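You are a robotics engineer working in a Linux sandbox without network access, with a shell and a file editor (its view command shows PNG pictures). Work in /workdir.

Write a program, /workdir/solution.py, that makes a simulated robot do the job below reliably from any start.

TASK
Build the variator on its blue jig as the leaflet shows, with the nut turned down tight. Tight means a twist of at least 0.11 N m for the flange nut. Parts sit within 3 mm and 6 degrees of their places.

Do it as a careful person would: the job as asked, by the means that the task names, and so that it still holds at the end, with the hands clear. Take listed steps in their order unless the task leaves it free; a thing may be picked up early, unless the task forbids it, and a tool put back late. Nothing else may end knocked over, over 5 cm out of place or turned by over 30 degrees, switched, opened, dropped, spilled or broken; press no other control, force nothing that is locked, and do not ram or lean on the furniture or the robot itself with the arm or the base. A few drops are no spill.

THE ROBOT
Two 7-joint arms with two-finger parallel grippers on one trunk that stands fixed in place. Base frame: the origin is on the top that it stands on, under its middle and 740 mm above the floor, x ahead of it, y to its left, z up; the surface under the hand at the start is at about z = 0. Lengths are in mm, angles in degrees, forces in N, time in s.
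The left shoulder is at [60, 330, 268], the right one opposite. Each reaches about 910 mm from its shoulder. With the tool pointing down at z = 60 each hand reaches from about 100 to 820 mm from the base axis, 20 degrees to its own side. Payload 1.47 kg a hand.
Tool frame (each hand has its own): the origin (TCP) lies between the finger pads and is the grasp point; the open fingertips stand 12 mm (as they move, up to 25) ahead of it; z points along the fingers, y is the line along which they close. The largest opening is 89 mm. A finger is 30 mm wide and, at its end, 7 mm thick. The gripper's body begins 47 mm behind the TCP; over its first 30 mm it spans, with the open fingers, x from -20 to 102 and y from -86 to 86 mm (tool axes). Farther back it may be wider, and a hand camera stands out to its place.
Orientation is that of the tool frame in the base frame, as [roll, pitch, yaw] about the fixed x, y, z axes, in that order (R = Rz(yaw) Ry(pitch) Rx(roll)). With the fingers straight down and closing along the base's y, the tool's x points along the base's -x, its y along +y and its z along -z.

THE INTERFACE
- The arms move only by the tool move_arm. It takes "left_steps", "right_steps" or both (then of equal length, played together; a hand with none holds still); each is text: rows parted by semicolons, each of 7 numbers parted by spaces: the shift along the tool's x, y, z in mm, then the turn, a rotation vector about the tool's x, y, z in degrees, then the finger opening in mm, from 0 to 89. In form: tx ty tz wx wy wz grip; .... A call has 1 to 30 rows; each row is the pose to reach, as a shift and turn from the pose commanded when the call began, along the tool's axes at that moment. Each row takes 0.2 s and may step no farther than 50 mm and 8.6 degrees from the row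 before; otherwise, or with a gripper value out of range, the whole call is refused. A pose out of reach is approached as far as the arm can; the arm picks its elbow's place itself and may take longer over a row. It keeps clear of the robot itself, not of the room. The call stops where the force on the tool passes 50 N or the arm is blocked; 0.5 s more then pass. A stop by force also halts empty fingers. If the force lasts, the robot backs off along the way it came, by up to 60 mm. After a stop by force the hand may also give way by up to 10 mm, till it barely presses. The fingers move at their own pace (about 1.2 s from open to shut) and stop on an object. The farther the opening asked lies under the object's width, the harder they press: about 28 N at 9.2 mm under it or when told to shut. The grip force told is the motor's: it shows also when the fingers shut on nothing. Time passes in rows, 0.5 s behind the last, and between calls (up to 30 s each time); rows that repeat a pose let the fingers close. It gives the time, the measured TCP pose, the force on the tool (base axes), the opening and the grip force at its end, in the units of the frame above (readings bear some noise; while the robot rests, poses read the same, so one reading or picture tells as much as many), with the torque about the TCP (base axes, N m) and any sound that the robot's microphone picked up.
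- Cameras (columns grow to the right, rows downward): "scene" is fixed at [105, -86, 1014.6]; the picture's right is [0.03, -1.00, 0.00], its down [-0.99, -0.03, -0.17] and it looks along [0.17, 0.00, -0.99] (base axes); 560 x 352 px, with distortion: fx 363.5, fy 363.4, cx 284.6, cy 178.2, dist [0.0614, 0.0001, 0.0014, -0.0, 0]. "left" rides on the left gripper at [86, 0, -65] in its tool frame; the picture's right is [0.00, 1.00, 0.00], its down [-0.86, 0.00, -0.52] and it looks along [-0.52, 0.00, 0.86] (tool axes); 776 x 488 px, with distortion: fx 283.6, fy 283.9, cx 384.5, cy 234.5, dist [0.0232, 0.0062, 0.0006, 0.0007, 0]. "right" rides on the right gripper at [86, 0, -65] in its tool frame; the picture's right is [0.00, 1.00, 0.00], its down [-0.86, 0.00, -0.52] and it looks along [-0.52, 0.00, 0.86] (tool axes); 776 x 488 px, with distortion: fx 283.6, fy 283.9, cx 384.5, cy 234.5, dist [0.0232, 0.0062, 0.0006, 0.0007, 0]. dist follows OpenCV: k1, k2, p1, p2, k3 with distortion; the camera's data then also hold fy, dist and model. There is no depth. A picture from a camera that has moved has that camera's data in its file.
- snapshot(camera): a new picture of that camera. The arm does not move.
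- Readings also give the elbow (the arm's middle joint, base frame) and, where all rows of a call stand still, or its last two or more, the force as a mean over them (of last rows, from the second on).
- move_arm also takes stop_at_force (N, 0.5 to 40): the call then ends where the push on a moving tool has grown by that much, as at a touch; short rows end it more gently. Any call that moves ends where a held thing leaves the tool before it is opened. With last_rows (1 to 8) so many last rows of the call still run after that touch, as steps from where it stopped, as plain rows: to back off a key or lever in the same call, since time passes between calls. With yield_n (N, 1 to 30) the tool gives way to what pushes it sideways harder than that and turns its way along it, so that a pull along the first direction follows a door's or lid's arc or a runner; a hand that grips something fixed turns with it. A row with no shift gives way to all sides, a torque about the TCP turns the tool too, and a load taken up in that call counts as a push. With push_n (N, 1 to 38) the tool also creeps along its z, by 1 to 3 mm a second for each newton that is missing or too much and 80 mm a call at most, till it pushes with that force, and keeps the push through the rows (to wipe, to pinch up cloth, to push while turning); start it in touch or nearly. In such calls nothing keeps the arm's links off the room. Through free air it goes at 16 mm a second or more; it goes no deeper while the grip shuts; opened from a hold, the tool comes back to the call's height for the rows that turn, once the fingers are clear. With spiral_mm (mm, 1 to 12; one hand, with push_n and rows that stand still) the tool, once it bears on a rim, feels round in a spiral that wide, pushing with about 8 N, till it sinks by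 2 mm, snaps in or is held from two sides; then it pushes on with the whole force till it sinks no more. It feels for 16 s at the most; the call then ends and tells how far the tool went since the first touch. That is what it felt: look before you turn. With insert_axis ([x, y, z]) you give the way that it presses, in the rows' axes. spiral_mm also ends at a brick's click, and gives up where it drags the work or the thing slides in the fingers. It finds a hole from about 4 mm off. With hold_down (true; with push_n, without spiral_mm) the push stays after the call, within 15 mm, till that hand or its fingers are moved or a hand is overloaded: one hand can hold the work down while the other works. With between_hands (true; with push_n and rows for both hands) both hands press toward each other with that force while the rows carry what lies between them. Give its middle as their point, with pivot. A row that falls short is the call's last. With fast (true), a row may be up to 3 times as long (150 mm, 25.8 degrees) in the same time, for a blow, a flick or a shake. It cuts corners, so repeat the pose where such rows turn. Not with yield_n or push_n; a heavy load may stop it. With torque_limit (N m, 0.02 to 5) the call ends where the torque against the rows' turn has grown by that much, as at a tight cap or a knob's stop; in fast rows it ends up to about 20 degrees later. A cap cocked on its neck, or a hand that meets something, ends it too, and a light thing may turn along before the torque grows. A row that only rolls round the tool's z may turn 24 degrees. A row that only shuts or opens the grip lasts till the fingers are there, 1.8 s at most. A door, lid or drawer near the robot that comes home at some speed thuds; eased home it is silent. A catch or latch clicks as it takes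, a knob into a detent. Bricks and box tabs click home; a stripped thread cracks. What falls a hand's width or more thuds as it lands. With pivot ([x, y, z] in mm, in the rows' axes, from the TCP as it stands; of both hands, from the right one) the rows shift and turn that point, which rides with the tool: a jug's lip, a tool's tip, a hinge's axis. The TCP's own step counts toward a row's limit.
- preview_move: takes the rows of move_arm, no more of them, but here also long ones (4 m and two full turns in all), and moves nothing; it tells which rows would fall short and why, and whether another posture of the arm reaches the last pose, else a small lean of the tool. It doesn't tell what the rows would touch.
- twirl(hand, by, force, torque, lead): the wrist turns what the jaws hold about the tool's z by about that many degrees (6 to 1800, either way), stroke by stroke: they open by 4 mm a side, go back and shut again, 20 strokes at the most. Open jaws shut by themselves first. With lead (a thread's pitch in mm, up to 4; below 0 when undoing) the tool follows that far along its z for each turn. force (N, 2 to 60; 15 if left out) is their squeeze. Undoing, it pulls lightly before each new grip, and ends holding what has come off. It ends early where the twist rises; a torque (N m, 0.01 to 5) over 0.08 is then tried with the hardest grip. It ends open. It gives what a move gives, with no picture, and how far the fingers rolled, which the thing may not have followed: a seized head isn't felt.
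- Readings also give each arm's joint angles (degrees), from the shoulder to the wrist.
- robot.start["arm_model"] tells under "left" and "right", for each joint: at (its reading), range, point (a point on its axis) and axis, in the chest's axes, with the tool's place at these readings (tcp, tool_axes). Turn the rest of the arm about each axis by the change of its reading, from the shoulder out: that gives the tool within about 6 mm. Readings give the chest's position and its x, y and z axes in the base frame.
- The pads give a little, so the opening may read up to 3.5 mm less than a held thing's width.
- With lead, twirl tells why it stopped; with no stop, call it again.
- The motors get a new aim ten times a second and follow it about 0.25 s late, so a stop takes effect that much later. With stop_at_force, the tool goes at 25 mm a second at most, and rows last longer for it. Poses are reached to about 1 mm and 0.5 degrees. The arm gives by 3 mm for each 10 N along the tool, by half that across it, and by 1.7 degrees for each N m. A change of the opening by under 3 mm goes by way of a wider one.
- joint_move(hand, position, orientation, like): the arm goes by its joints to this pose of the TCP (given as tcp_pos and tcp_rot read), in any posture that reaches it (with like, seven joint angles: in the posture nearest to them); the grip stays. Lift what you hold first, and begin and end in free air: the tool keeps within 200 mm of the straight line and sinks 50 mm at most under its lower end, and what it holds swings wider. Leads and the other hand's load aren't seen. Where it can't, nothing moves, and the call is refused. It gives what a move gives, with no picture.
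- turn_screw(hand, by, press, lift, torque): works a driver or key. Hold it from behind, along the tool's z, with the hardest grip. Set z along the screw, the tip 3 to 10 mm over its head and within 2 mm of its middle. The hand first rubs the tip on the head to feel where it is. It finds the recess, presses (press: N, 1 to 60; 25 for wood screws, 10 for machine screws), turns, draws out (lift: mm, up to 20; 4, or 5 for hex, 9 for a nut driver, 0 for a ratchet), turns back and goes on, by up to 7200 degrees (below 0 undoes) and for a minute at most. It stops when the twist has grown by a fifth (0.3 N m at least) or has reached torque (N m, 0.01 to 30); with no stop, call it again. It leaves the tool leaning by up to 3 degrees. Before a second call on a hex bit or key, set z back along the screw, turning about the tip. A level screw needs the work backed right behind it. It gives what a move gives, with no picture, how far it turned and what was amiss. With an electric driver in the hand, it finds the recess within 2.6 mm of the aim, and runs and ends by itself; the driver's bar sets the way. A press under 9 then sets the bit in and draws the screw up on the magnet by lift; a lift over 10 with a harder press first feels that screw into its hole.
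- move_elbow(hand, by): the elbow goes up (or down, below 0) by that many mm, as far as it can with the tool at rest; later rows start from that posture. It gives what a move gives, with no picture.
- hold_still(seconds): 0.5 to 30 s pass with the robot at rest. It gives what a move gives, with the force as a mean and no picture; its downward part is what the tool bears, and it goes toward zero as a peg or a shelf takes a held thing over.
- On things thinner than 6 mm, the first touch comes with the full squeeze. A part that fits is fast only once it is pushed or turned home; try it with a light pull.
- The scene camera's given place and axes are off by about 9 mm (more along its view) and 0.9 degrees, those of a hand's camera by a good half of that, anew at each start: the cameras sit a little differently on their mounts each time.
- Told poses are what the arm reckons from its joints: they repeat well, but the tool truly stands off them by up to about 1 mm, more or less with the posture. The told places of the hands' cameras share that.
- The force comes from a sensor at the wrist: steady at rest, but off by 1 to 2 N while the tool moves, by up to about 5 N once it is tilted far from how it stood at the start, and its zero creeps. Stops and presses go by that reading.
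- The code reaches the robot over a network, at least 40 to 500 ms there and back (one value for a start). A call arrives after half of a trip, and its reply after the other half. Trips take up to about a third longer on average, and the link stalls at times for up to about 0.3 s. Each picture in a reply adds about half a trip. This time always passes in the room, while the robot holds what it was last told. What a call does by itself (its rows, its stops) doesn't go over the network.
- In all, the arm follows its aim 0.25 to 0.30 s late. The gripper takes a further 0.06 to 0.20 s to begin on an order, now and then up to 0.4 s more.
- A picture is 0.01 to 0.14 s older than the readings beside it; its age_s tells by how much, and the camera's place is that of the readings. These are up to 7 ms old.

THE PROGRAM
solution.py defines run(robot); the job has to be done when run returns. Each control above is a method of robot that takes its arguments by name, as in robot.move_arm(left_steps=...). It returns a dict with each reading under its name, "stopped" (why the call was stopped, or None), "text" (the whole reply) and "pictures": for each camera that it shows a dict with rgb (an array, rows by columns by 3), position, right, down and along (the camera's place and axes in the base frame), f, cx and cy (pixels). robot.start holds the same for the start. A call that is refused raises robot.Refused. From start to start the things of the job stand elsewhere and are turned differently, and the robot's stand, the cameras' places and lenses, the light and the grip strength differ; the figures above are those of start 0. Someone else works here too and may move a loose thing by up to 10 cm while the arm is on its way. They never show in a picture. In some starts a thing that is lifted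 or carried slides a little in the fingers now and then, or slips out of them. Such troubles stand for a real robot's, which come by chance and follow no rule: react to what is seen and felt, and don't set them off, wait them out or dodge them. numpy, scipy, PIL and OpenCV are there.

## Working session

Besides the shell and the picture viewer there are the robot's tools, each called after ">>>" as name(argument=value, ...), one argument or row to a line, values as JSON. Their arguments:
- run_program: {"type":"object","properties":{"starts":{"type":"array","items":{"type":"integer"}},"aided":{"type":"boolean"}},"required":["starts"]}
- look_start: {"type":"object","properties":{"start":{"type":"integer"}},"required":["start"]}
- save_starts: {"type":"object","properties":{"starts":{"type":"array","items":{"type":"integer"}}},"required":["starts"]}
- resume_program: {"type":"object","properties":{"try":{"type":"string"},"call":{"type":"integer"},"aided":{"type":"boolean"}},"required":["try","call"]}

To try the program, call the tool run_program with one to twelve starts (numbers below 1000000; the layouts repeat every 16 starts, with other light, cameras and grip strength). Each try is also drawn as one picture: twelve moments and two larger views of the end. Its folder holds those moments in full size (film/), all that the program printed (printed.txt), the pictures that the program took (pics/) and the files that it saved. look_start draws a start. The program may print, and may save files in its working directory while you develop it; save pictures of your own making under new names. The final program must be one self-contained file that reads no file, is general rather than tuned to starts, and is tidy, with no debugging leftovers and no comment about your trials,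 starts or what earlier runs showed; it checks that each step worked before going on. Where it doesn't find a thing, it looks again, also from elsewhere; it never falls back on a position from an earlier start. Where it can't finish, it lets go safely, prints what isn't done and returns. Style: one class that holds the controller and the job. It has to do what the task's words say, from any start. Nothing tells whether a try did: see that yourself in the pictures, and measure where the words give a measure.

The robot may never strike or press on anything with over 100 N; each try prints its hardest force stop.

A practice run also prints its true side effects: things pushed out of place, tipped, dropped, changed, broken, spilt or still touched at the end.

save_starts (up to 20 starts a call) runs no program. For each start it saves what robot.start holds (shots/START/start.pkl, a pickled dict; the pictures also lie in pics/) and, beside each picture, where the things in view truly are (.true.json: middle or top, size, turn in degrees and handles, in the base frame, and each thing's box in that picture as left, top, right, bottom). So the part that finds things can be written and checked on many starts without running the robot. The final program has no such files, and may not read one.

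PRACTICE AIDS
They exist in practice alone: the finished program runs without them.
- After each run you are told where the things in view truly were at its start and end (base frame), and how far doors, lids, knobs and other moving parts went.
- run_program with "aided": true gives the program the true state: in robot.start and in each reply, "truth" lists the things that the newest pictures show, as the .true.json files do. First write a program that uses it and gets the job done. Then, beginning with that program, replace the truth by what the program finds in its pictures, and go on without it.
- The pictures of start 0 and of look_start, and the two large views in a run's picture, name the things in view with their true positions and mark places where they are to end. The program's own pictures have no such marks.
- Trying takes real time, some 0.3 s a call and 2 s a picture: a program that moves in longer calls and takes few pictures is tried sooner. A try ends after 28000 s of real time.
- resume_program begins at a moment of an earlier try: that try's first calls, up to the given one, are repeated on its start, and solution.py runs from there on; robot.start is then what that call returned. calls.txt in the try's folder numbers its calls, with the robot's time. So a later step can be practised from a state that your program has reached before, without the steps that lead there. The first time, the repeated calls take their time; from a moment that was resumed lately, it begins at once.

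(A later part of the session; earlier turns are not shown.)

View /workdir/dev/a.png

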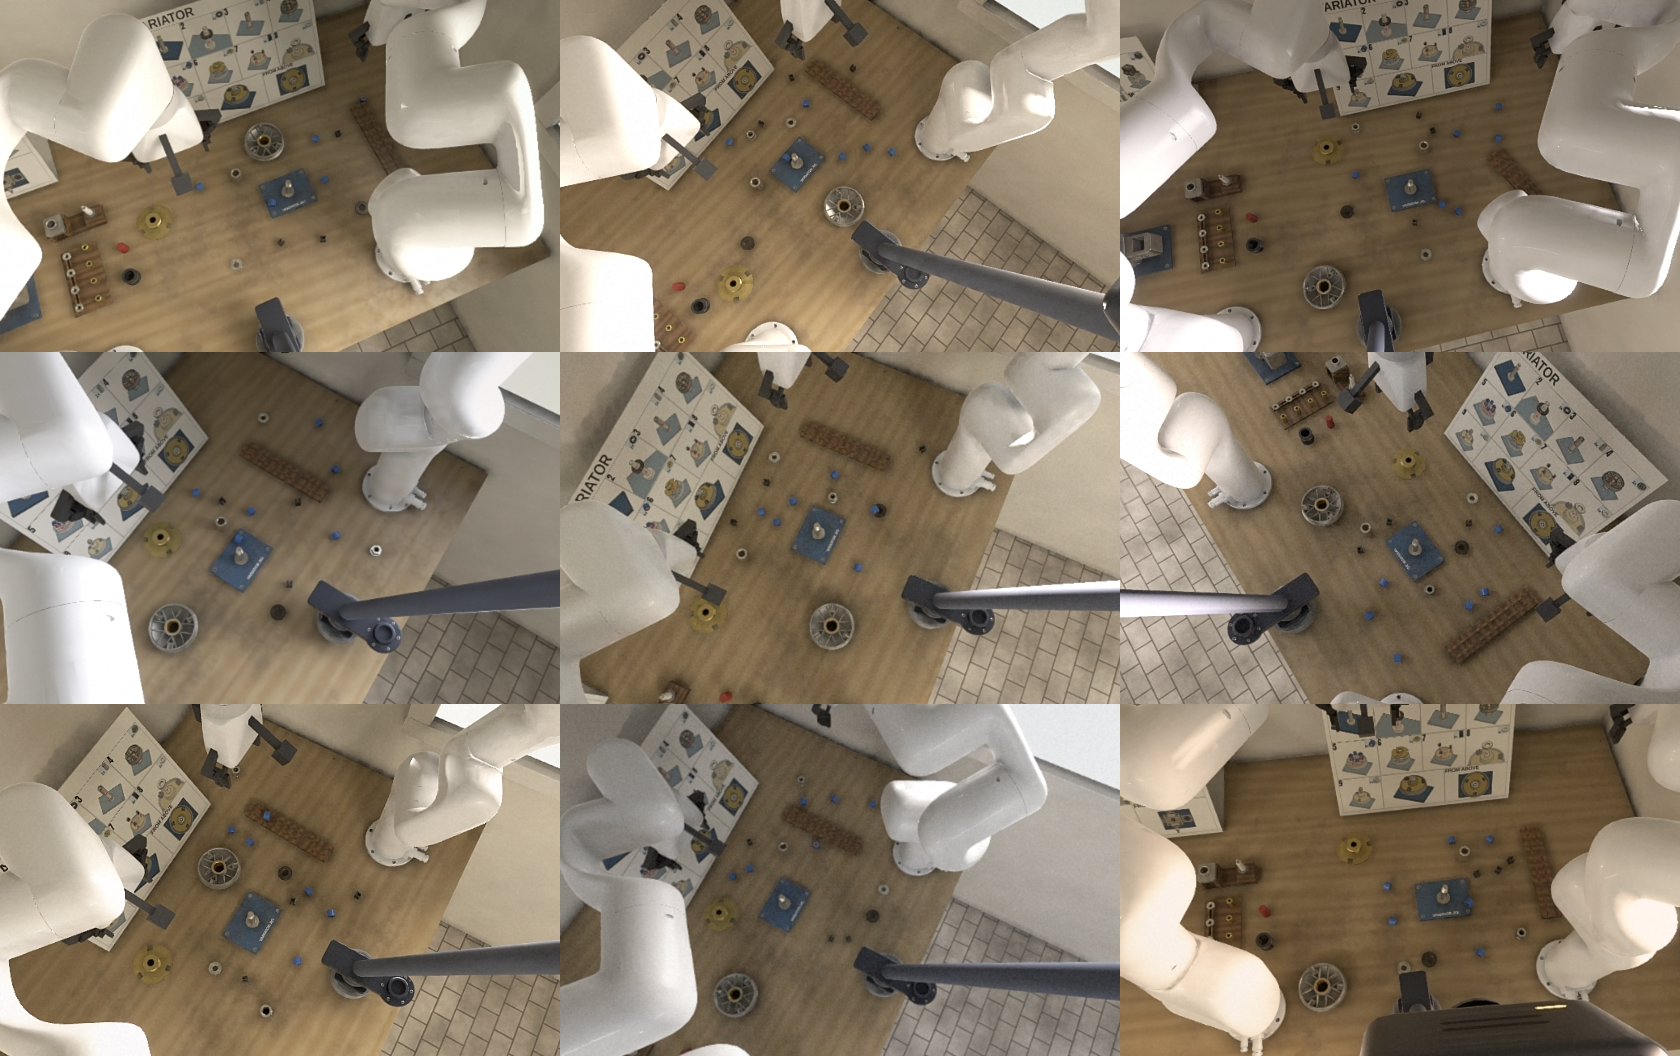

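```bash
cd /workdir/dev; awk '$1>=462 && $1<=493' ../runs/014_start1/log.txt | cut -c1-200 | grep -v "no way" | head -60; cat x1.py | head -30
```

```text
462 847s mv left [185.55 31.87 121.66] [-0.75 -0.07 -0.16] [-0.90 0.00 -0.50] 26.80 None
463 850s jm left [66 9 0 125 0 46 21] [61 9 5 124 -1 46 21] None
464 850s hold [-0.75 0.29 0.03] [0.00 0.00 -0.00] 0.81
464 850s base ramp [300.08 -145.10 44.47] [0.43 -0.16 0.53] 60.64 0.70
465 852s mv left [300.91 -145.51 121.66] [0.29 -0.09 -0.16] [-1.00 -0.20 -0.50] 26.80 None
466 854s mv left [300.91 -145.51 89.16] [-0.71 0.11 1.64] [-1.40 1.20 2.50] 26.80 None
466 854s short washer 0 0 -1.36
467 856s mv left [300.91 -145.51 89.16] [-0.31 0.81 0.04] [-1.10 0.00 -0.50] 34.00 None
468 857s mv left [300.91 -145.51 105.16] [0.39 0.41 0.14] [-1.30 0.00 -0.60] 34.00 None
469 858s mv left [300.91 -145.51 120.50] [-0.51 0.01 -0.60] [-1.20 0.30 -0.60] 34.00 None
470 860s mv left [265.16 -110.55 120.50] [0.34 0.35 -0.40] [-0.60 0.00 -0.80] 70.00 None
471 860s seated washer [300.53 -145.47 67.72] [0.44 -0.37 0.00] 15.64 0.81
471 860s checkpoint 14
471 860s PLAN nut table_goals right 47.40 [124.72 -393.23 33.08] 137.89 30.00
472 865s mv right [400.00 -340.00 380.00] [0.30 -0.20 0.00] [-0.30 -0.20 0.80] 27.60 None
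473 868s jm left [-15 -39 0 134 0 85 -15] [-14 -39 -1 134 -0 85 -14] None
473 868s REFUSED right [-25 -49 -20 171 -11 87 12] [124.72 -393.23 124.58]
473 868s REFUSED right [-61 -49 20 171 10 87 -13] [124.72 -393.23 124.58]
473 868s REFUSED right [-6 -58 -40 170 -23 92 26] [124.72 -393.23 124.58]
473 868s REFUSED right [-80 -58 40 170 22 92 -28] [124.72 -393.23 124.58]
473 868s PLAN nut table_goals left 69.02 [125.46 -389.80 33.08] -162.11 30.00
474 874s mv left [330.00 400.00 330.00] [0.10 -0.30 -0.40] [-1.00 0.20 -0.50] 28.10 None
475 876s jm left [6 37 56 85 -29 79 61] [6 38 57 85 -30 80 62] None
475 876s REFUSED left [53 74 65 47 -32 74 106] [125.46 -389.80 124.58]
476 878s jm left [29 49 70 73 -44 82 80] [30 47 67 73 -41 80 79] None
476 878s REFUSED left [51 85 90 45 -59 82 113] [125.46 -389.80 124.58]
476 878s PLAN nut table_goals right 69.07 [127.31 -389.20 32.13] 17.89 -45.00
477 882s mv right [400.00 -340.00 380.00] [0.10 -0.40 0.00] [-0.20 -0.50 0.80] 27.60 None
478 885s jm left [-15 -39 0 134 0 85 -15] [-14 -39 -0 134 -0 85 -14] None
479 887s jm right [-6 -28 5 130 -2 88 38] [-7 -28 5 130 -2 88 38] None
480 888s jm right [-10 -30 10 143 -3 87 78] [-11 -30 10 143 -3 87 78] None
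481 890s jm right [-15 -33 15 156 -5 87 118] [-16 -33 16 156 -4 86 117] None
481 890s REFUSED right [-20 -35 20 169 -6 86 158] [127.31 -389.20 123.64]
481 890s REFUSED right [-37 -41 40 169 3 85 147] [127.31 -389.20 123.64]
481 890s PLAN nut table_goals right 65.29 [120.97 -396.21 32.13] -102.11 -45.00
482 894s mv right [214.15 -370.43 169.27] [-0.05 0.23 0.23] [0.20 0.30 0.80] 27.60 None
483 896s jm right [-23 -33 10 158 -3 86 78] [-23 -33 10 158 -3 86 78] None
484 898s jm right [-30 -33 5 160 -2 86 38] [-30 -33 5 160 -2 86 39] None
485 899s jm right [-37 -33 0 161 -0 86 -1] [-37 -34 -0 162 -0 86 -1] None
486 901s jm right [-44 -33 -5 163 1 86 -41] [-43 -34 -6 163 1 86 -40] None
486 901s REFUSED right [-51 -34 -10 165 3 86 -80] [131.71 -403.98 131.72]
486 901s REFUSED right [-44 -36 -18 165 -1 86 -76] [131.49 -407.45 133.29]
487 903s jm right [-38 -42 -26 165 -6 88 -69] [-37 -42 -27 164 -7 88 -68] None
487 903s REFUSED right [-33 -51 -45 166 -14 89 -98] [118.38 -413.94 137.47]
487 903s PLAN nut table_goals left 75.09 [131.68 -387.79 29.24] 17.89 -60.00
488 907s mv left [330.00 400.00 330.00] [0.10 0.30 -0.10] [-0.90 0.20 -0.40] 28.10 None
489 909s jm right [-19 -34 -13 141 -3 88 -35] [-19 -34 -14 140 -3 88 -35] None
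490 912s jm right [-2 -26 0 117 0 89 -2] [-2 -26 0 117 0 89 -2] None
491 914s jm left [9 -11 -0 114 16 83 -41] [5 -11 3 114 17 83 -41] None
492 917s jm left [33 17 0 95 33 81 -67] [31 17 2 95 32 81 -67] None
493 918s jm left [56 46 0 75 49 79 -93] [54 46 3 75 47 78 -93] None
493 918s REFUSED left [68 67 0 46 61 82 -112] [131.68 -387.79 120.74]
493 918s REFUSED left [60 68 20 47 43 76 -108] [131.68 -387.79 120.74]
493 918s REFUSED left [52 72 40 48 23 71 -103] [131.68 -387.79 120.74]
493 918s REFUSED left [75 69 -20 45 78 89 -114] [131.68 -387.79 120.74]
493 918s REFUSED left [55 63 22 43 27 76 -93] [221.97 -379.51 170.06]
493 918s OUT OF REACH nut
def EXPERIMENT(b):
    hand='right'
    def tail(r): return ' | '.join(l for l in r['text'].split('\n') if not l.startswith(('left_','right_','chest')))
    for i in range(4):
        r=b.reading=b.robot.twirl(hand=hand,by=1800,lead=1.25,torque=0.3)
        print(b.tool(hand)[0],r['right_tcp_rot'],b.width(hand),r['stopped'],[k for k in r if not k.startswith(('left_','right_'))],tail(r))
        print([ (t['centre'],t['yaw'],t['foot_top_z']) for t in b.robot.snapshot(camera=hand)['truth'] if 'flange' in t['name']])
```

```bash
cd /workdir/dev; wc -l p*.py dev_tail.py; cat mk.sh; cat p1_geometry.py p2_shapes.py
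```

```text
  100 p1_geometry.py
  142 p2_shapes.py
  201 p3_vision.py
   77 p4_arm.py
  204 p5_map.py
   95 p6_grips.py
  641 p7_builder.py
    8 pick.py
   57 dev_tail.py
 1525 total
#!/bin/bash
# usage: mk.sh [run call] ; env STOP=n EXP=file
cd /workdir/dev; cat p[1-9]_*.py dev_tail.py > ../solution.py
[ -n "$1" ] && echo "RESUME = ('$1', $2)" >> ../solution.py
[ -n "$STOP" ] && echo "STOP_AFTER = $STOP" >> ../solution.py
[ -n "$EXP" ] && cat $EXP >> ../solution.py
python -m py_compile ../solution.py && rm -rf ../__pycache__
"""Builds the variator on its jig with a two-armed robot.

Lengths are in mm, angles in degrees. A pose is a pair (position, rotation matrix).
"""
import itertools
from operator import itemgetter
from types import SimpleNamespace as Record

import cv2
import numpy as np
from scipy import ndimage
from scipy.optimize import least_squares
from scipy.spatial.transform import Rotation

HANDS = ("right", "left")
AHEAD, LEFT, UP = np.eye(3)
first = itemgetter(0)


# ---------------------------------------------------------------- geometry

def turn(vector):
    """The rotation matrix of a rotation vector."""
    return Rotation.from_rotvec(np.array(vector, float), degrees=True).as_matrix()


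def turn_vector(matrix):
    return Rotation.from_matrix(matrix).as_rotvec(degrees=True)


def spin(angle):
    return turn(UP * angle)


def bearing(vector):
    return np.degrees(np.arctan2(vector[1], vector[0]))


def wrap(angle, period=360.0):
    return (angle + period / 2) % period - period / 2


def length(vectors):
    return np.linalg.norm(vectors, axis=-1)


def unit(vectors):
    return vectors / (length(vectors)[..., None] + 1e-12)


def apart(a, b):
    """The distance of points as seen from above."""
    return length(np.asarray(a)[..., :2] - np.asarray(b)[..., :2])


def at_height(point, z):
    return np.array([point[0], point[1], z], float)


def downward(heading, lean=0.0):
    """Tool axes with the fingers down and the camera looking toward the heading.

    A lean over 0 swings the fingertips toward the heading and lowers the camera.
    """
    return spin(heading) @ turn(-LEFT * lean) @ np.diag([-1.0, 1.0, -1.0])


def compose(a, b):
    return a[0] + a[1] @ b[0], a[1] @ b[1]


def invert(pose):
    return -pose[1].T @ pose[0], pose[1].T


def raised(pose, by):
    return pose[0] + UP * by, pose[1]


def place_points(pose, points):
    return points @ pose[1].T + pose[0]


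def block(centre, top, radius=0.0, half=(0, 0), axes=np.eye(3)):
    return Record(centre=at_height(centre, 0), top=top, radius=radius, half=np.array(half, float), axes=axes)


def rounded_gap(excess):
    """The distance from a box, given how far a point lies beyond it along each axis; below 0 inside it."""
    return length(np.maximum(excess, 0)) + np.minimum(excess.max(-1), 0)


def side_gap(points, body):
    return rounded_gap(abs(((points - body.centre) @ body.axes)[..., :2]) - body.half) - body.radius


def block_gap(points, body):
    return rounded_gap(np.stack([side_gap(points, body), points[..., 2] - body.top], -1))


# ---------------------------------------------------------------- the parts
# Each shape stands on z = 0 of its own frame. Edges are rows of a point and a tangent;
# "sides" are cylinders (radius, foot, top), whose outline depends on the view.

def ring(radius, z, centre=(0, 0)):
    a = np.linspace(0, 2 * np.pi, int(np.clip(radius * 5, 16, 84)), endpoint=False)
    return np.c_[centre[0] + radius * np.cos(a), centre[1] + radius * np.sin(a), z + 0 * a,
                 -np.sin(a), np.cos(a), 0 * a]


def path(*corners, pitch=1.5):
    rows = []
    for a, b in itertools.pairwise(np.array(corners, float)):
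        count = max(1, int(length(b - a) / pitch))
        share = (np.arange(count)[:, None] + 0.5) / count
        rows.append(np.c_[a + share * (b - a), np.tile(unit(b - a), (count, 1))])
    return np.vstack(rows)


def prism(corners, foot, top, pitch=1.5):
    loops = [path(*[(x, y, z) for x, y in corners + corners[:1]], pitch=pitch) for z in (foot, top)]
    return np.vstack(loops + [path((x, y, foot), (x, y, top), pitch=pitch) for x, y in corners])


def repeated(edges, times):
    return np.vstack([(edges.reshape(-1, 3) @ spin(360 * k / times).T).reshape(-1, 6) for k in range(times)])


def folded(x, y, times):
    """Coordinates along and across the nearest of so many equally spaced spokes."""
    angle = wrap(np.arctan2(y, x), 2 * np.pi / times)
    return np.hypot(x, y) * np.cos(angle), np.hypot(x, y) * np.abs(np.sin(angle))


def tube(radius, bore, height, tone):
    return Record(radius=radius, height=height, period=0, tone=tone, mark=(height, radius, bore),
                  sides=[(radius, 0, height)],
                  edges=np.vstack([ring(r, z) for r in (radius, bore) for z in (0, height)]),
                  solid=lambda x, y, z, r: (r < radius) & (r > bore))


def jig_shape():
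    corners = [(45, 60), (-45, 60), (-45, -60), (45, -60)]
    screws = [ring(4.45, 8.5, (x, y)) for x in (-36, 36) for y in (-51, 51)]
    return Record(radius=50, height=79, period=180, sides=[(15, 8, 16), (7.5, 16, 62), (6, 64, 77)],
                  edges=np.vstack([prism(corners, 0, 7.6, 5), ring(15, 16), ring(7.5, 62), ring(4.6, 79)] + screws),
                  solid=lambda x, y, z, r: ((abs(x) < 45) & (abs(y) < 60) & (z < 7.6)) | ((r < 15) & (z < 16))
                  | ((r < 7.5) & (z < 62)) | (r < np.minimum(6, 83.6 - z)))


def pulley_shape():
    """A rib lies along x; the roller channels lie 30 degrees to either side of it."""
    def solid(x, y, z, r):
        along, across = folded(x, y, 3)
        return (((r > 12.3) & (r < 17) & (z < 22)) | ((r > 44.2) & (r < 47) & (z > 10) & (z < 28))
                | ((r > 17) & (r < 50) & (z < 10)) | ((r < 45) & (along > 31) & (across < 6) & (z < 18))
                | ((r < 45) & (along > 35) & (across < 2)))

    rib = [path((43, 2, 32), (35, 2, 32), (35, -2, 32), (43, -2, 32)),
           path((41, 6, 18), (31, 6, 18), (31, -6, 18), (41, -6, 18))]
    walls = [(path((20, y, 14.3), (40, y, 14.3), pitch=4).reshape(-1, 3) @ spin(30).T).reshape(-1, 6) for y in (-9, 9)]
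    return Record(radius=50, height=33, period=120, tone="plain", mark=(22, 17, 14), sides=[(47, 12, 28)], solid=solid,
                  edges=np.vstack([ring(50, 10), ring(47, 28), ring(44.2, 27.3), ring(17, 22), ring(14, 22),
                                   repeated(np.vstack(rib), 3), repeated(np.vstack(walls), 6)]))


def ramp_shape():
    """A notch lies along x."""
    def solid(x, y, z, r):
        along, across = folded(x, y, 3)
        plate = (r < 43) & (z < 13 - r / 4) & (z > 10.7 - r / 4) & ~((along > 30.6) & (across < 6.6))
        return np.where(r < 18.4, (r > 7.6) & (z > 6) & (r + z < 38), plate)

    rim = ring(43, 2.3)
    notch = path((42.4, 6.6, 2.3), (30.6, 6.6, 5.2), (30.6, -6.6, 5.2), (42.4, -6.6, 2.3))
    return Record(radius=43, height=21, period=120, tone="plain", mark=(2, 43), sides=[(18.4, 9, 19.5)], solid=solid,
                  edges=np.vstack([rim[folded(*rim[:, :2].T, 3)[1] > 7], repeated(notch, 3), ring(7.6, 21),
                                   ring(18.4, 19.6)]))


def guide_shape():
    """The slot opens toward x."""
    corners = [(-6, -6), (6, -6), (6, -2.5), (-2.45, -2.5), (-2.45, 2.5), (6, 2.5), (6, 6), (-6, 6)]
    return Record(radius=8.5, height=18, period=360, tone="dark", mark=(10,), sides=[], edges=prism(corners, 0.3, 17.7),
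                  solid=lambda x, y, z, r: (abs(x) < 6) & (abs(y) < 6) & ((abs(y) > 2.5) | (x < -2.45)))


def nut_shape():
    """A corner lies along x."""
    corners = [tuple(spin(a)[:2, 0] * 10.8) for a in range(0, 360, 60)]
    return Record(radius=11.8, height=13, period=60, tone="plain", mark=(13, 10, 6.3), sides=[],
                  edges=np.vstack([prism(corners, 2.5, 12.8), ring(6.3, 13), ring(6.3, 0), ring(11.8, 1)]),
                  solid=lambda x, y, z, r: (r > 6.3) & np.where(z < 1, r < 11.8, folded(y, x, 6)[0] < 9.35))


def batten_shape():
    ridges = [path((x, -115, 13), (x, 115, 13), pitch=12) for x in (-11.8, -7.4, 7.4, 11.8)]
    return Record(radius=117, height=13, period=180, sides=[],
                  edges=np.vstack([prism([(22, 115), (-22, 115), (-22, -115), (22, -115)], 0, 8, 6)] + ridges),
                  solid=lambda x, y, z, r: (abs(x) < 22) & (abs(y) < 115) & ((z < 8) | (abs(abs(x) - 9.6) < 2.2)))


SHAPES = {
    "jig": jig_shape(),
    "batten": batten_shape(),
    "spacer": tube(17, 7.7, 6, "plain"),
    "bush": tube(12, 7.7, 40, "plain"),
    "pulley": pulley_shape(),
    "roller": tube(9, 5, 14, "blue"),
    "ramp": ramp_shape(),
    "guide": guide_shape(),
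    "washer": tube(14, 6.5, 4.5, "plain"),
    "nut": nut_shape(),
}


def is_inside(kind, points):
    x, y, z = np.moveaxis(points, -1, 0)
    return (z > 0) & (z < SHAPES[kind].height) & SHAPES[kind].solid(x, y, z, np.hypot(x, y))


def middle(kind, pose):
    return pose[0] + pose[1][:, 2] * SHAPES[kind].height / 2


def centred(kind, centre, axes):
    """The pose of a part with its middle at this place."""
    return centre - axes[:, 2] * SHAPES[kind].height / 2, axes


def blocks_of(kind, pose):
    """Upright blocks with rounded corners that enclose a thing."""
    shape, centre, axis = SHAPES[kind], middle(kind, pose), pose[1][:, 2]
    if kind == "jig":
        return [block(centre, 8, half=(45, 60), axes=pose[1]), block(centre, 16, 15), block(centre, 79, 7.5)]
    if abs(axis[2]) > 0.9 and kind not in ("guide", "batten"):
        return [block(centre, centre[2] + shape.height / 2, shape.radius)]
    axes = spin(bearing(pose[1][:, 0] if abs(axis[2]) > 0.9 else axis))
    reach = abs((place_points(pose, shape.edges[:, :3]) - centre) @ axes).max(0)
    return [block(centre, centre[2] + reach[2], half=reach[:2], axes=axes)]
```

```bash
cd /workdir/dev; cat p3_vision.py p4_arm.py
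```

```text
# ---------------------------------------------------------------- pictures

WOOD = np.float32([110, 90, 60])


def tip_depth(opening):
    """How far the fingertips stand ahead of the TCP."""
    return np.sqrt(55.0 ** 2 - ((opening - 17) / 2) ** 2) - 29.5


def make_view(picture, hand=None, tool=None, opening=89.0):
    """A picture with its camera, its colours as against the wood's and its fields of edge directions."""
    axes = Rotation.from_matrix(np.array([picture[k] for k in ("right", "down", "along")], float).T).as_matrix()
    told = np.array(picture["position"], float), axes
    view = Record(rgb=picture["rgb"][..., :3].astype(np.float32), hand=hand, tool=tool, opening=opening, told=told,
                  camera=told, focal=np.array([picture["f"], picture.get("fy", picture["f"])]),
                  centre=np.array([picture["cx"], picture["cy"]]), dist=picture.get("dist", np.zeros(5)))
    table = np.stack(np.meshgrid(np.arange(50, 490, 6), np.arange(-480, 330, 6), 0), -1)[:, :, 0]
    colours = sample(view.rgb, project(view, table))[in_sight(view, table)]
    wood = np.median(colours if len(colours) > 100 else view.rgb.reshape(-1, 3), axis=0)
    view.shades = cv2.GaussianBlur((view.rgb + 4) / (wood + 4).astype(np.float32), (0, 0), 0.6)
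    view.tones = np.sqrt(view.shades * WOOD)
    field = edge_field(view.tones)
    view.fields = field, cv2.GaussianBlur(field, (0, 0), 1.0) * 1.2
    return view


def edge_field(tones):
    """At each pixel the edge's strength (up to 1) and its doubled direction, as a vector."""
    gx, gy = (cv2.Sobel(tones, cv2.CV_32F, k, 1 - k, scale=1 / 8) for k in (1, 0))
    xx, xy, yy = (gx * gx).sum(2), (gx * gy).sum(2), (gy * gy).sum(2)
    return np.dstack([xx - yy, 2 * xy]) / (xx + yy + 0.25 ** 2)[..., None]


def remounted(view, mount):
    """The camera's pose with a shift and a turn on its mount."""
    return compose(view.told, (mount[:3], turn(mount[3:])))


def project(view, points, camera=None):
    position, axes = camera or view.camera
    local = (points - position) @ axes
    depth = np.maximum(local[..., 2], 1e-3)
    x, y = np.clip(local[..., 0] / depth, -3, 3), np.clip(local[..., 1] / depth, -3, 3)
    k1, k2, p1, p2, k3 = view.dist
    r2 = x * x + y * y
    gain = 1 + r2 * (k1 + r2 * (k2 + r2 * k3))
    return np.stack([x * gain + 2 * p1 * x * y + p2 * (r2 + 2 * x * x),
                     y * gain + 2 * p2 * x * y + p1 * (r2 + 2 * y * y)], -1) * view.focal + view.centre


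def sample(image, pixels):
    """The image at a two-dimensional array of pixel positions."""
    return cv2.remap(image, pixels.astype(np.float32), None, cv2.INTER_LINEAR)


def in_sight(view, points, margin=3):
    """Which points lie in the picture and not behind the hand's own fingers."""
    pixels = project(view, points)
    seen = ((pixels > margin) & (pixels < np.array(view.rgb.shape[1::-1]) - [margin + 1, 50])).all(-1)
    if view.tool is not None:
        eye = place_points(invert(view.tool), view.camera[0])
        ray = place_points(invert(view.tool), points) - eye
        tip = tip_depth(view.opening)
        for out, behind in ((0, -1), (3, -1), (7.5, -1), (13, 7), (20, 24), (30, 30), (42, 36)):
            share = (view.opening / 2 + out - eye[1] * np.sign(ray[..., 1])) / (abs(ray[..., 1]) + 1e-6)
            x, z = eye[0] + share * ray[..., 0], eye[2] + share * ray[..., 2]
            seen &= ~((share < 1) & (abs(x) < 18) & (z < tip - behind))
    return seen


def visible_edges(view, kind, pose, others=()):
    """The edge points of a part that the camera sees, in the part's frame, and their normals in the picture."""
    shape = SHAPES[kind]
    eye = place_points(invert(pose), view.camera[0])
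    edges = [shape.edges]
    for radius, foot, top in shape.sides:
        if apart(eye, UP) > radius * 1.5:
            for side in (-1, 1):
                x, y = spin(bearing(eye) + side * np.degrees(np.arccos(radius / apart(eye, UP))))[:2, 0] * radius
                edges.append(path((x, y, foot), (x, y, top)))
    points, tangents = np.hsplit(np.vstack(edges), 2)
    rays = points[:, None] + unit(eye - points)[:, None] * np.geomspace(0.8, 90, 36)[:, None]
    seen = ~is_inside(kind, rays).any(1)
    for other, place in others:
        seen &= ~is_inside(other, place_points(compose(invert(place), pose), rays)).any(1)
    world = place_points(pose, points)
    along = project(view, world + tangents @ pose[1].T) - project(view, world)
    seen &= in_sight(view, world) & (length(along) > 0.3 * view.focal[0] / length(eye))
    return points[seen], unit(along[seen])[:, ::-1] * [-1, 1]


def support(view, kind, pose, shifts=np.zeros((1, 3)), others=(), coarse=False):
    """How well the picture's edges follow the part's (up to 1) for each shift, and on how many points."""
    points, normals = visible_edges(view, kind, pose, others)
    if len(points) < 8:
        return np.zeros(len(shifts)), 0
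    found = sample(view.fields[coarse], project(view, place_points(pose, points) + shifts[:, None]))
    doubled = np.c_[normals[:, 0] ** 2 - normals[:, 1] ** 2, 2 * normals.prod(1)]
    return (found * doubled).sum(2).mean(1), len(points)


def score(views, kind, pose, shifts=np.zeros((1, 3)), others=(), coarse=False):
    results = [support(view, kind, pose, shifts, others, coarse) for view in views]
    return sum(value * count for value, count in results) / max(20, sum(count for _, count in results))


def match_edges(view, kind, pose, reach, others=()):
    """For each visible edge point the nearest strong edge across it: points, pixels, normals, weights."""
    points, normals = visible_edges(view, kind, pose, others)
    if not len(points):
        return points, normals, normals, np.zeros(0)
    pixels = project(view, place_points(pose, points))
    steps = np.arange(-reach - 0.5, reach + 0.6, 0.25)
    across = pixels[:, None] + steps[:, None] * normals[:, None]
    profile = sum(sample(view.tones, across + k * normals[:, None, ::-1] * [-1, 1]) for k in (-1, 0, 1)) / 3
    slope, steps = length(profile[:, 4:] - profile[:, :-4]), steps[2:-2]
    slope = ndimage.gaussian_filter1d(slope, 1.5, axis=1, mode="nearest")
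    peaks = (slope[:, 1:-1] >= slope[:, :-2]) & (slope[:, 1:-1] > slope[:, 2:])
    merit = peaks * np.sqrt(slope[:, 1:-1]) * np.exp(-(steps[1:-1] / reach) ** 2)
    best, rows = merit.argmax(1) + 1, np.arange(len(points))
    before, peak, after = (slope[rows, best + k] for k in (-1, 0, 1))
    offset = steps[best] + 0.125 * (before - after) / np.minimum(before - 2 * peak + after, -1e-6)
    weights = peaks.any(1) * peak ** 2 / (peak ** 2 + 0.5 ** 2)
    return points, pixels + np.clip(offset, -reach, reach)[:, None] * normals, normals, weights


def misfit(view, match, pose, camera=None):
    """The robustly weighted distances of a part's edge points from their matches."""
    points, pixels, normals, weights = match
    error = ((project(view, place_points(pose, points), camera) - pixels) * normals).sum(1) / 0.4
    return np.sign(error) * np.sqrt(weights * np.log1p(error ** 2))


def refine(views, kind, pose, freedom, others=(), reaches=(3, 2, 1.5), frame=np.eye(3)):
    """Fits a part's pose to the edges; freedom is the likely shift and turn along each axis of the frame."""
    free = np.flatnonzero(freedom)
    centre, axes = middle(kind, pose), pose[1]

    def moved(values):
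        change = np.zeros(6)
        change[free] = values * np.array(freedom)[free]
        return centred(kind, centre + frame @ change[:3], turn(frame @ change[3:]) @ axes)

    def residuals(values):
        return np.concatenate([misfit(v, m, moved(values)) for v, m in zip(views, matches)] + [values])

    values = np.zeros(len(free))
    for reach in reaches:
        matches = [match_edges(view, kind, moved(values), reach, others) for view in views]
        values = least_squares(residuals, values, method="lm", xtol=1e-3, ftol=1e-4).x
    return moved(values)


def search(views, kind, poses, span, others=()):
    """The best fit near any of the poses, shifted on the level by up to span: (score, pose)."""
    step = 1.5 * min(length(view.camera[0] - poses[0][0]) for view in views) / views[0].focal[0]
    offsets = np.linspace(-span, span, 1 + 2 * int(np.ceil(span / step)))
    shifts = np.array([(x, y, 0) for x in offsets for y in offsets])
    rough = []
    for pose in poses:
        scores = score(views, kind, pose, shifts, others, coarse=True)
        rough.append((scores.max(), (pose[0] + shifts[scores.argmax()], pose[1])))
    fits = []
    for _, pose in sorted(rough, key=lambda fit: -fit[0])[:3]:
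        round_about = SHAPES[kind].period == 0 and abs(pose[1][2, 2]) > 0.9
        pose = refine(views, kind, pose, [2, 2, 0, 0, 0, 0 if round_about else 8], others, (2.5, 1.5))
        fits.append((score(views, kind, pose, others=others)[0], pose))
    return max(fits, key=lambda fit: fit[0])


def fit_mount(views, jig):
    """How the camera truly sits on its hand, and the jig's pose, from pictures of the jig."""
    sights = []
    for view in views:
        view.camera = view.told
        if in_sight(view, jig[0]) and length(view.camera[0] - jig[0]) < 400:
            _, pose = search([view], "jig", [raised(jig, z) for z in range(-18, 19, 6)], 20)
            pose = refine([view], "jig", pose, [3, 3, 6, 1, 1, 2], reaches=(4, 3, 2, 1.5))
            if score([view], "jig", pose)[0] > 0.45:
                sights.append((view, match_edges(view, "jig", pose, 1.5), pose))
    if len(sights) < 3:
        return None

    def jig_pose(values):
        return at_height(values[6:8], 0), spin(values[8])

    def first_residuals(values):
        seen = [compose(remounted(view, values[:6]), compose(invert(view.told), pose)) for view, _, pose in sights]
        return np.concatenate([np.r_[pose[0] - jig_pose(values)[0], turn_vector(pose[1] @ spin(-values[8]))]
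                               for pose in seen] + [values[:6] / [5, 5, 5, 0.6, 0.6, 0.6] * 0.3])

    def residuals(values):
        return np.concatenate([misfit(view, match, jig_pose(values), remounted(view, values[:6]))
                               for view, match, _ in sights] + [values[:6] / [5, 5, 5, 0.6, 0.6, 0.6]])

    values = least_squares(first_residuals, np.r_[np.zeros(6), jig[0][:2], bearing(jig[1][:, 0])], loss="soft_l1").x
    values = least_squares(residuals, values, method="lm").x
    return values[:6], jig_pose(values)


# ---------------------------------------------------------------- the arms

def make_arm(start, hand):
    model = start["arm_model"][hand]
    chest = np.array(start["chest position"], float), np.array(start["chest axes"], float).T
    return Record(at=np.array(model["at"]), limits=np.array(model["range"]).T,
                  points=place_points(chest, np.array(model["point"])), axes=unit(np.array(model["axis"]) @ chest[1].T),
                  tool=compose(chest, (np.array(model["tcp"]), np.array(model["tool_axes"]).T)))


def forward(arm, postures):
    """For each posture: the tool's place and axes, and the joints' points and axes."""
    steps = turn((arm.axes * (postures - arm.at)[..., None]).reshape(-1, 3)).reshape(-1, 7, 3, 3)
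    shift, rotation = np.zeros((len(steps), 3)), np.tile(np.eye(3), (len(steps), 1, 1))
    points, axes = [], []
    for k in range(7):
        points.append(rotation @ arm.points[k] + shift)
        axes.append(rotation @ arm.axes[k])
        rotation = rotation @ steps[:, k]
        shift = points[-1] - rotation @ arm.points[k]
    return rotation @ arm.tool[0] + shift, rotation @ arm.tool[1], np.stack(points, 1), np.stack(axes, 1)


def solve(arm, pose, seeds):
    """Postures near the seeds that reach the pose with the third joint kept, and which of them are valid."""
    postures, moving = np.array(seeds, float), [0, 1, 3, 4, 5, 6]
    for _ in range(30):
        tcp, rotation, points, axes = forward(arm, postures)
        error = np.c_[pose[0] - tcp, 5 * turn_vector(pose[1] @ rotation.transpose(0, 2, 1))]
        if length(error).max() < 0.1:
            break
        columns = np.dstack([np.radians(np.cross(axes, tcp[:, None] - points)), 5 * axes])[:, moving]
        normal = columns @ columns.transpose(0, 2, 1) + 0.01 * np.eye(6)
        step = np.linalg.solve(normal, columns @ error[..., None])[..., 0]
        postures[:, moving] += step * np.minimum(1, 25 / (abs(step).max(1, keepdims=True) + 1e-9))
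    postures = wrap(postures - arm.limits.mean(0)) + arm.limits.mean(0)
    inside = ((postures > arm.limits[0] + 3) & (postures < arm.limits[1] - 3)).all(1)
    return postures, inside & (length(error) < 0.5)


def seed_postures(arm, pose):
    reach = bearing(pose[0] - 230 * pose[1][:, 2] - arm.points[0]) * np.sign(arm.axes[0, 2])
    twist = wrap(bearing(pose[1][:, 1]) - 90 - 180) * np.sign(arm.axes[0, 2])
    return np.array([[reach - 0.8 * swing, 10, swing, 130, roll, 50, wrap(reach - twist)]
                     for swing in (0, 20, -20, 40, -40, 65, -65, 90) for roll in (0, 80, -80)])


def hand_spheres(opening):
    """Spheres (x, y, z, radius) in the tool's frame that fill the gripper and its camera."""
    tip, half = tip_depth(opening), opening / 2
    finger = [(x, half + 3.5, tip - back, 3.5) for x in (-12, -4, 4, 12) for back in (3.5, 11, 19, 27, 35)]
    finger += [(x, half + 8.5, tip - back, 4.5) for x in (-4, 4) for back in (13.5, 22)]
    finger += [(0, half + 10, tip - 36, 11), (0, half + 14, tip - 54, 19), (0, half / 2 + 42, -68, 22)]
    body = [(0, 0, -72, 25), (0, 28, -72, 25), (44, 0, -72, 24), (84, 7, -69, 23), (55, 0, -100, 32),
            (0, 14, -112, 42), (0, 0, -150, 47)]
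    return np.array([(x, side * y, z, r) for x, y, z, r in finger + body for side in (1, -1) if y or side > 0])


def link_spheres(arm, postures):
    """Spheres round the links for each posture: seven for the upper arm, then those from the elbow on."""
    _, _, points, axes = forward(arm, postures)
    shoulder, upper, elbow, wrist, flange = (points[:, k] for k in (1, 2, 3, 4, 6))
    spans = [(shoulder, axes[:, 1] * 75, 55), (shoulder + 0.35 * (upper - shoulder), axes[:, 1] * 55, 58),
             (shoulder + 0.7 * (upper - shoulder), axes[:, 1] * 15, 58), (upper, None, 58),
             (elbow, None, 60), (elbow, axes[:, 3] * 70, 60), (elbow + 0.22 * (wrist - elbow), axes[:, 3] * 70, 55),
             (elbow + 0.42 * (wrist - elbow), axes[:, 3] * 62, 55), (elbow + 0.68 * (wrist - elbow), None, 58),
             (wrist, axes[:, 5] * 55, 50), (wrist, None, 50), (flange - axes[:, 6] * 90, None, 50),
             (flange - axes[:, 6] * 40, None, 50)]
    return np.stack([np.c_[centre + side, np.full(len(centre), radius)] for centre, aside, radius in spans
                     for side in ([0] if aside is None else [aside, -aside])], 1)


def placed_spheres(tool, opening):
    spheres = hand_spheres(opening)
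    return np.c_[place_points(tool, spheres[:, :3]), spheres[:, 3]]
```

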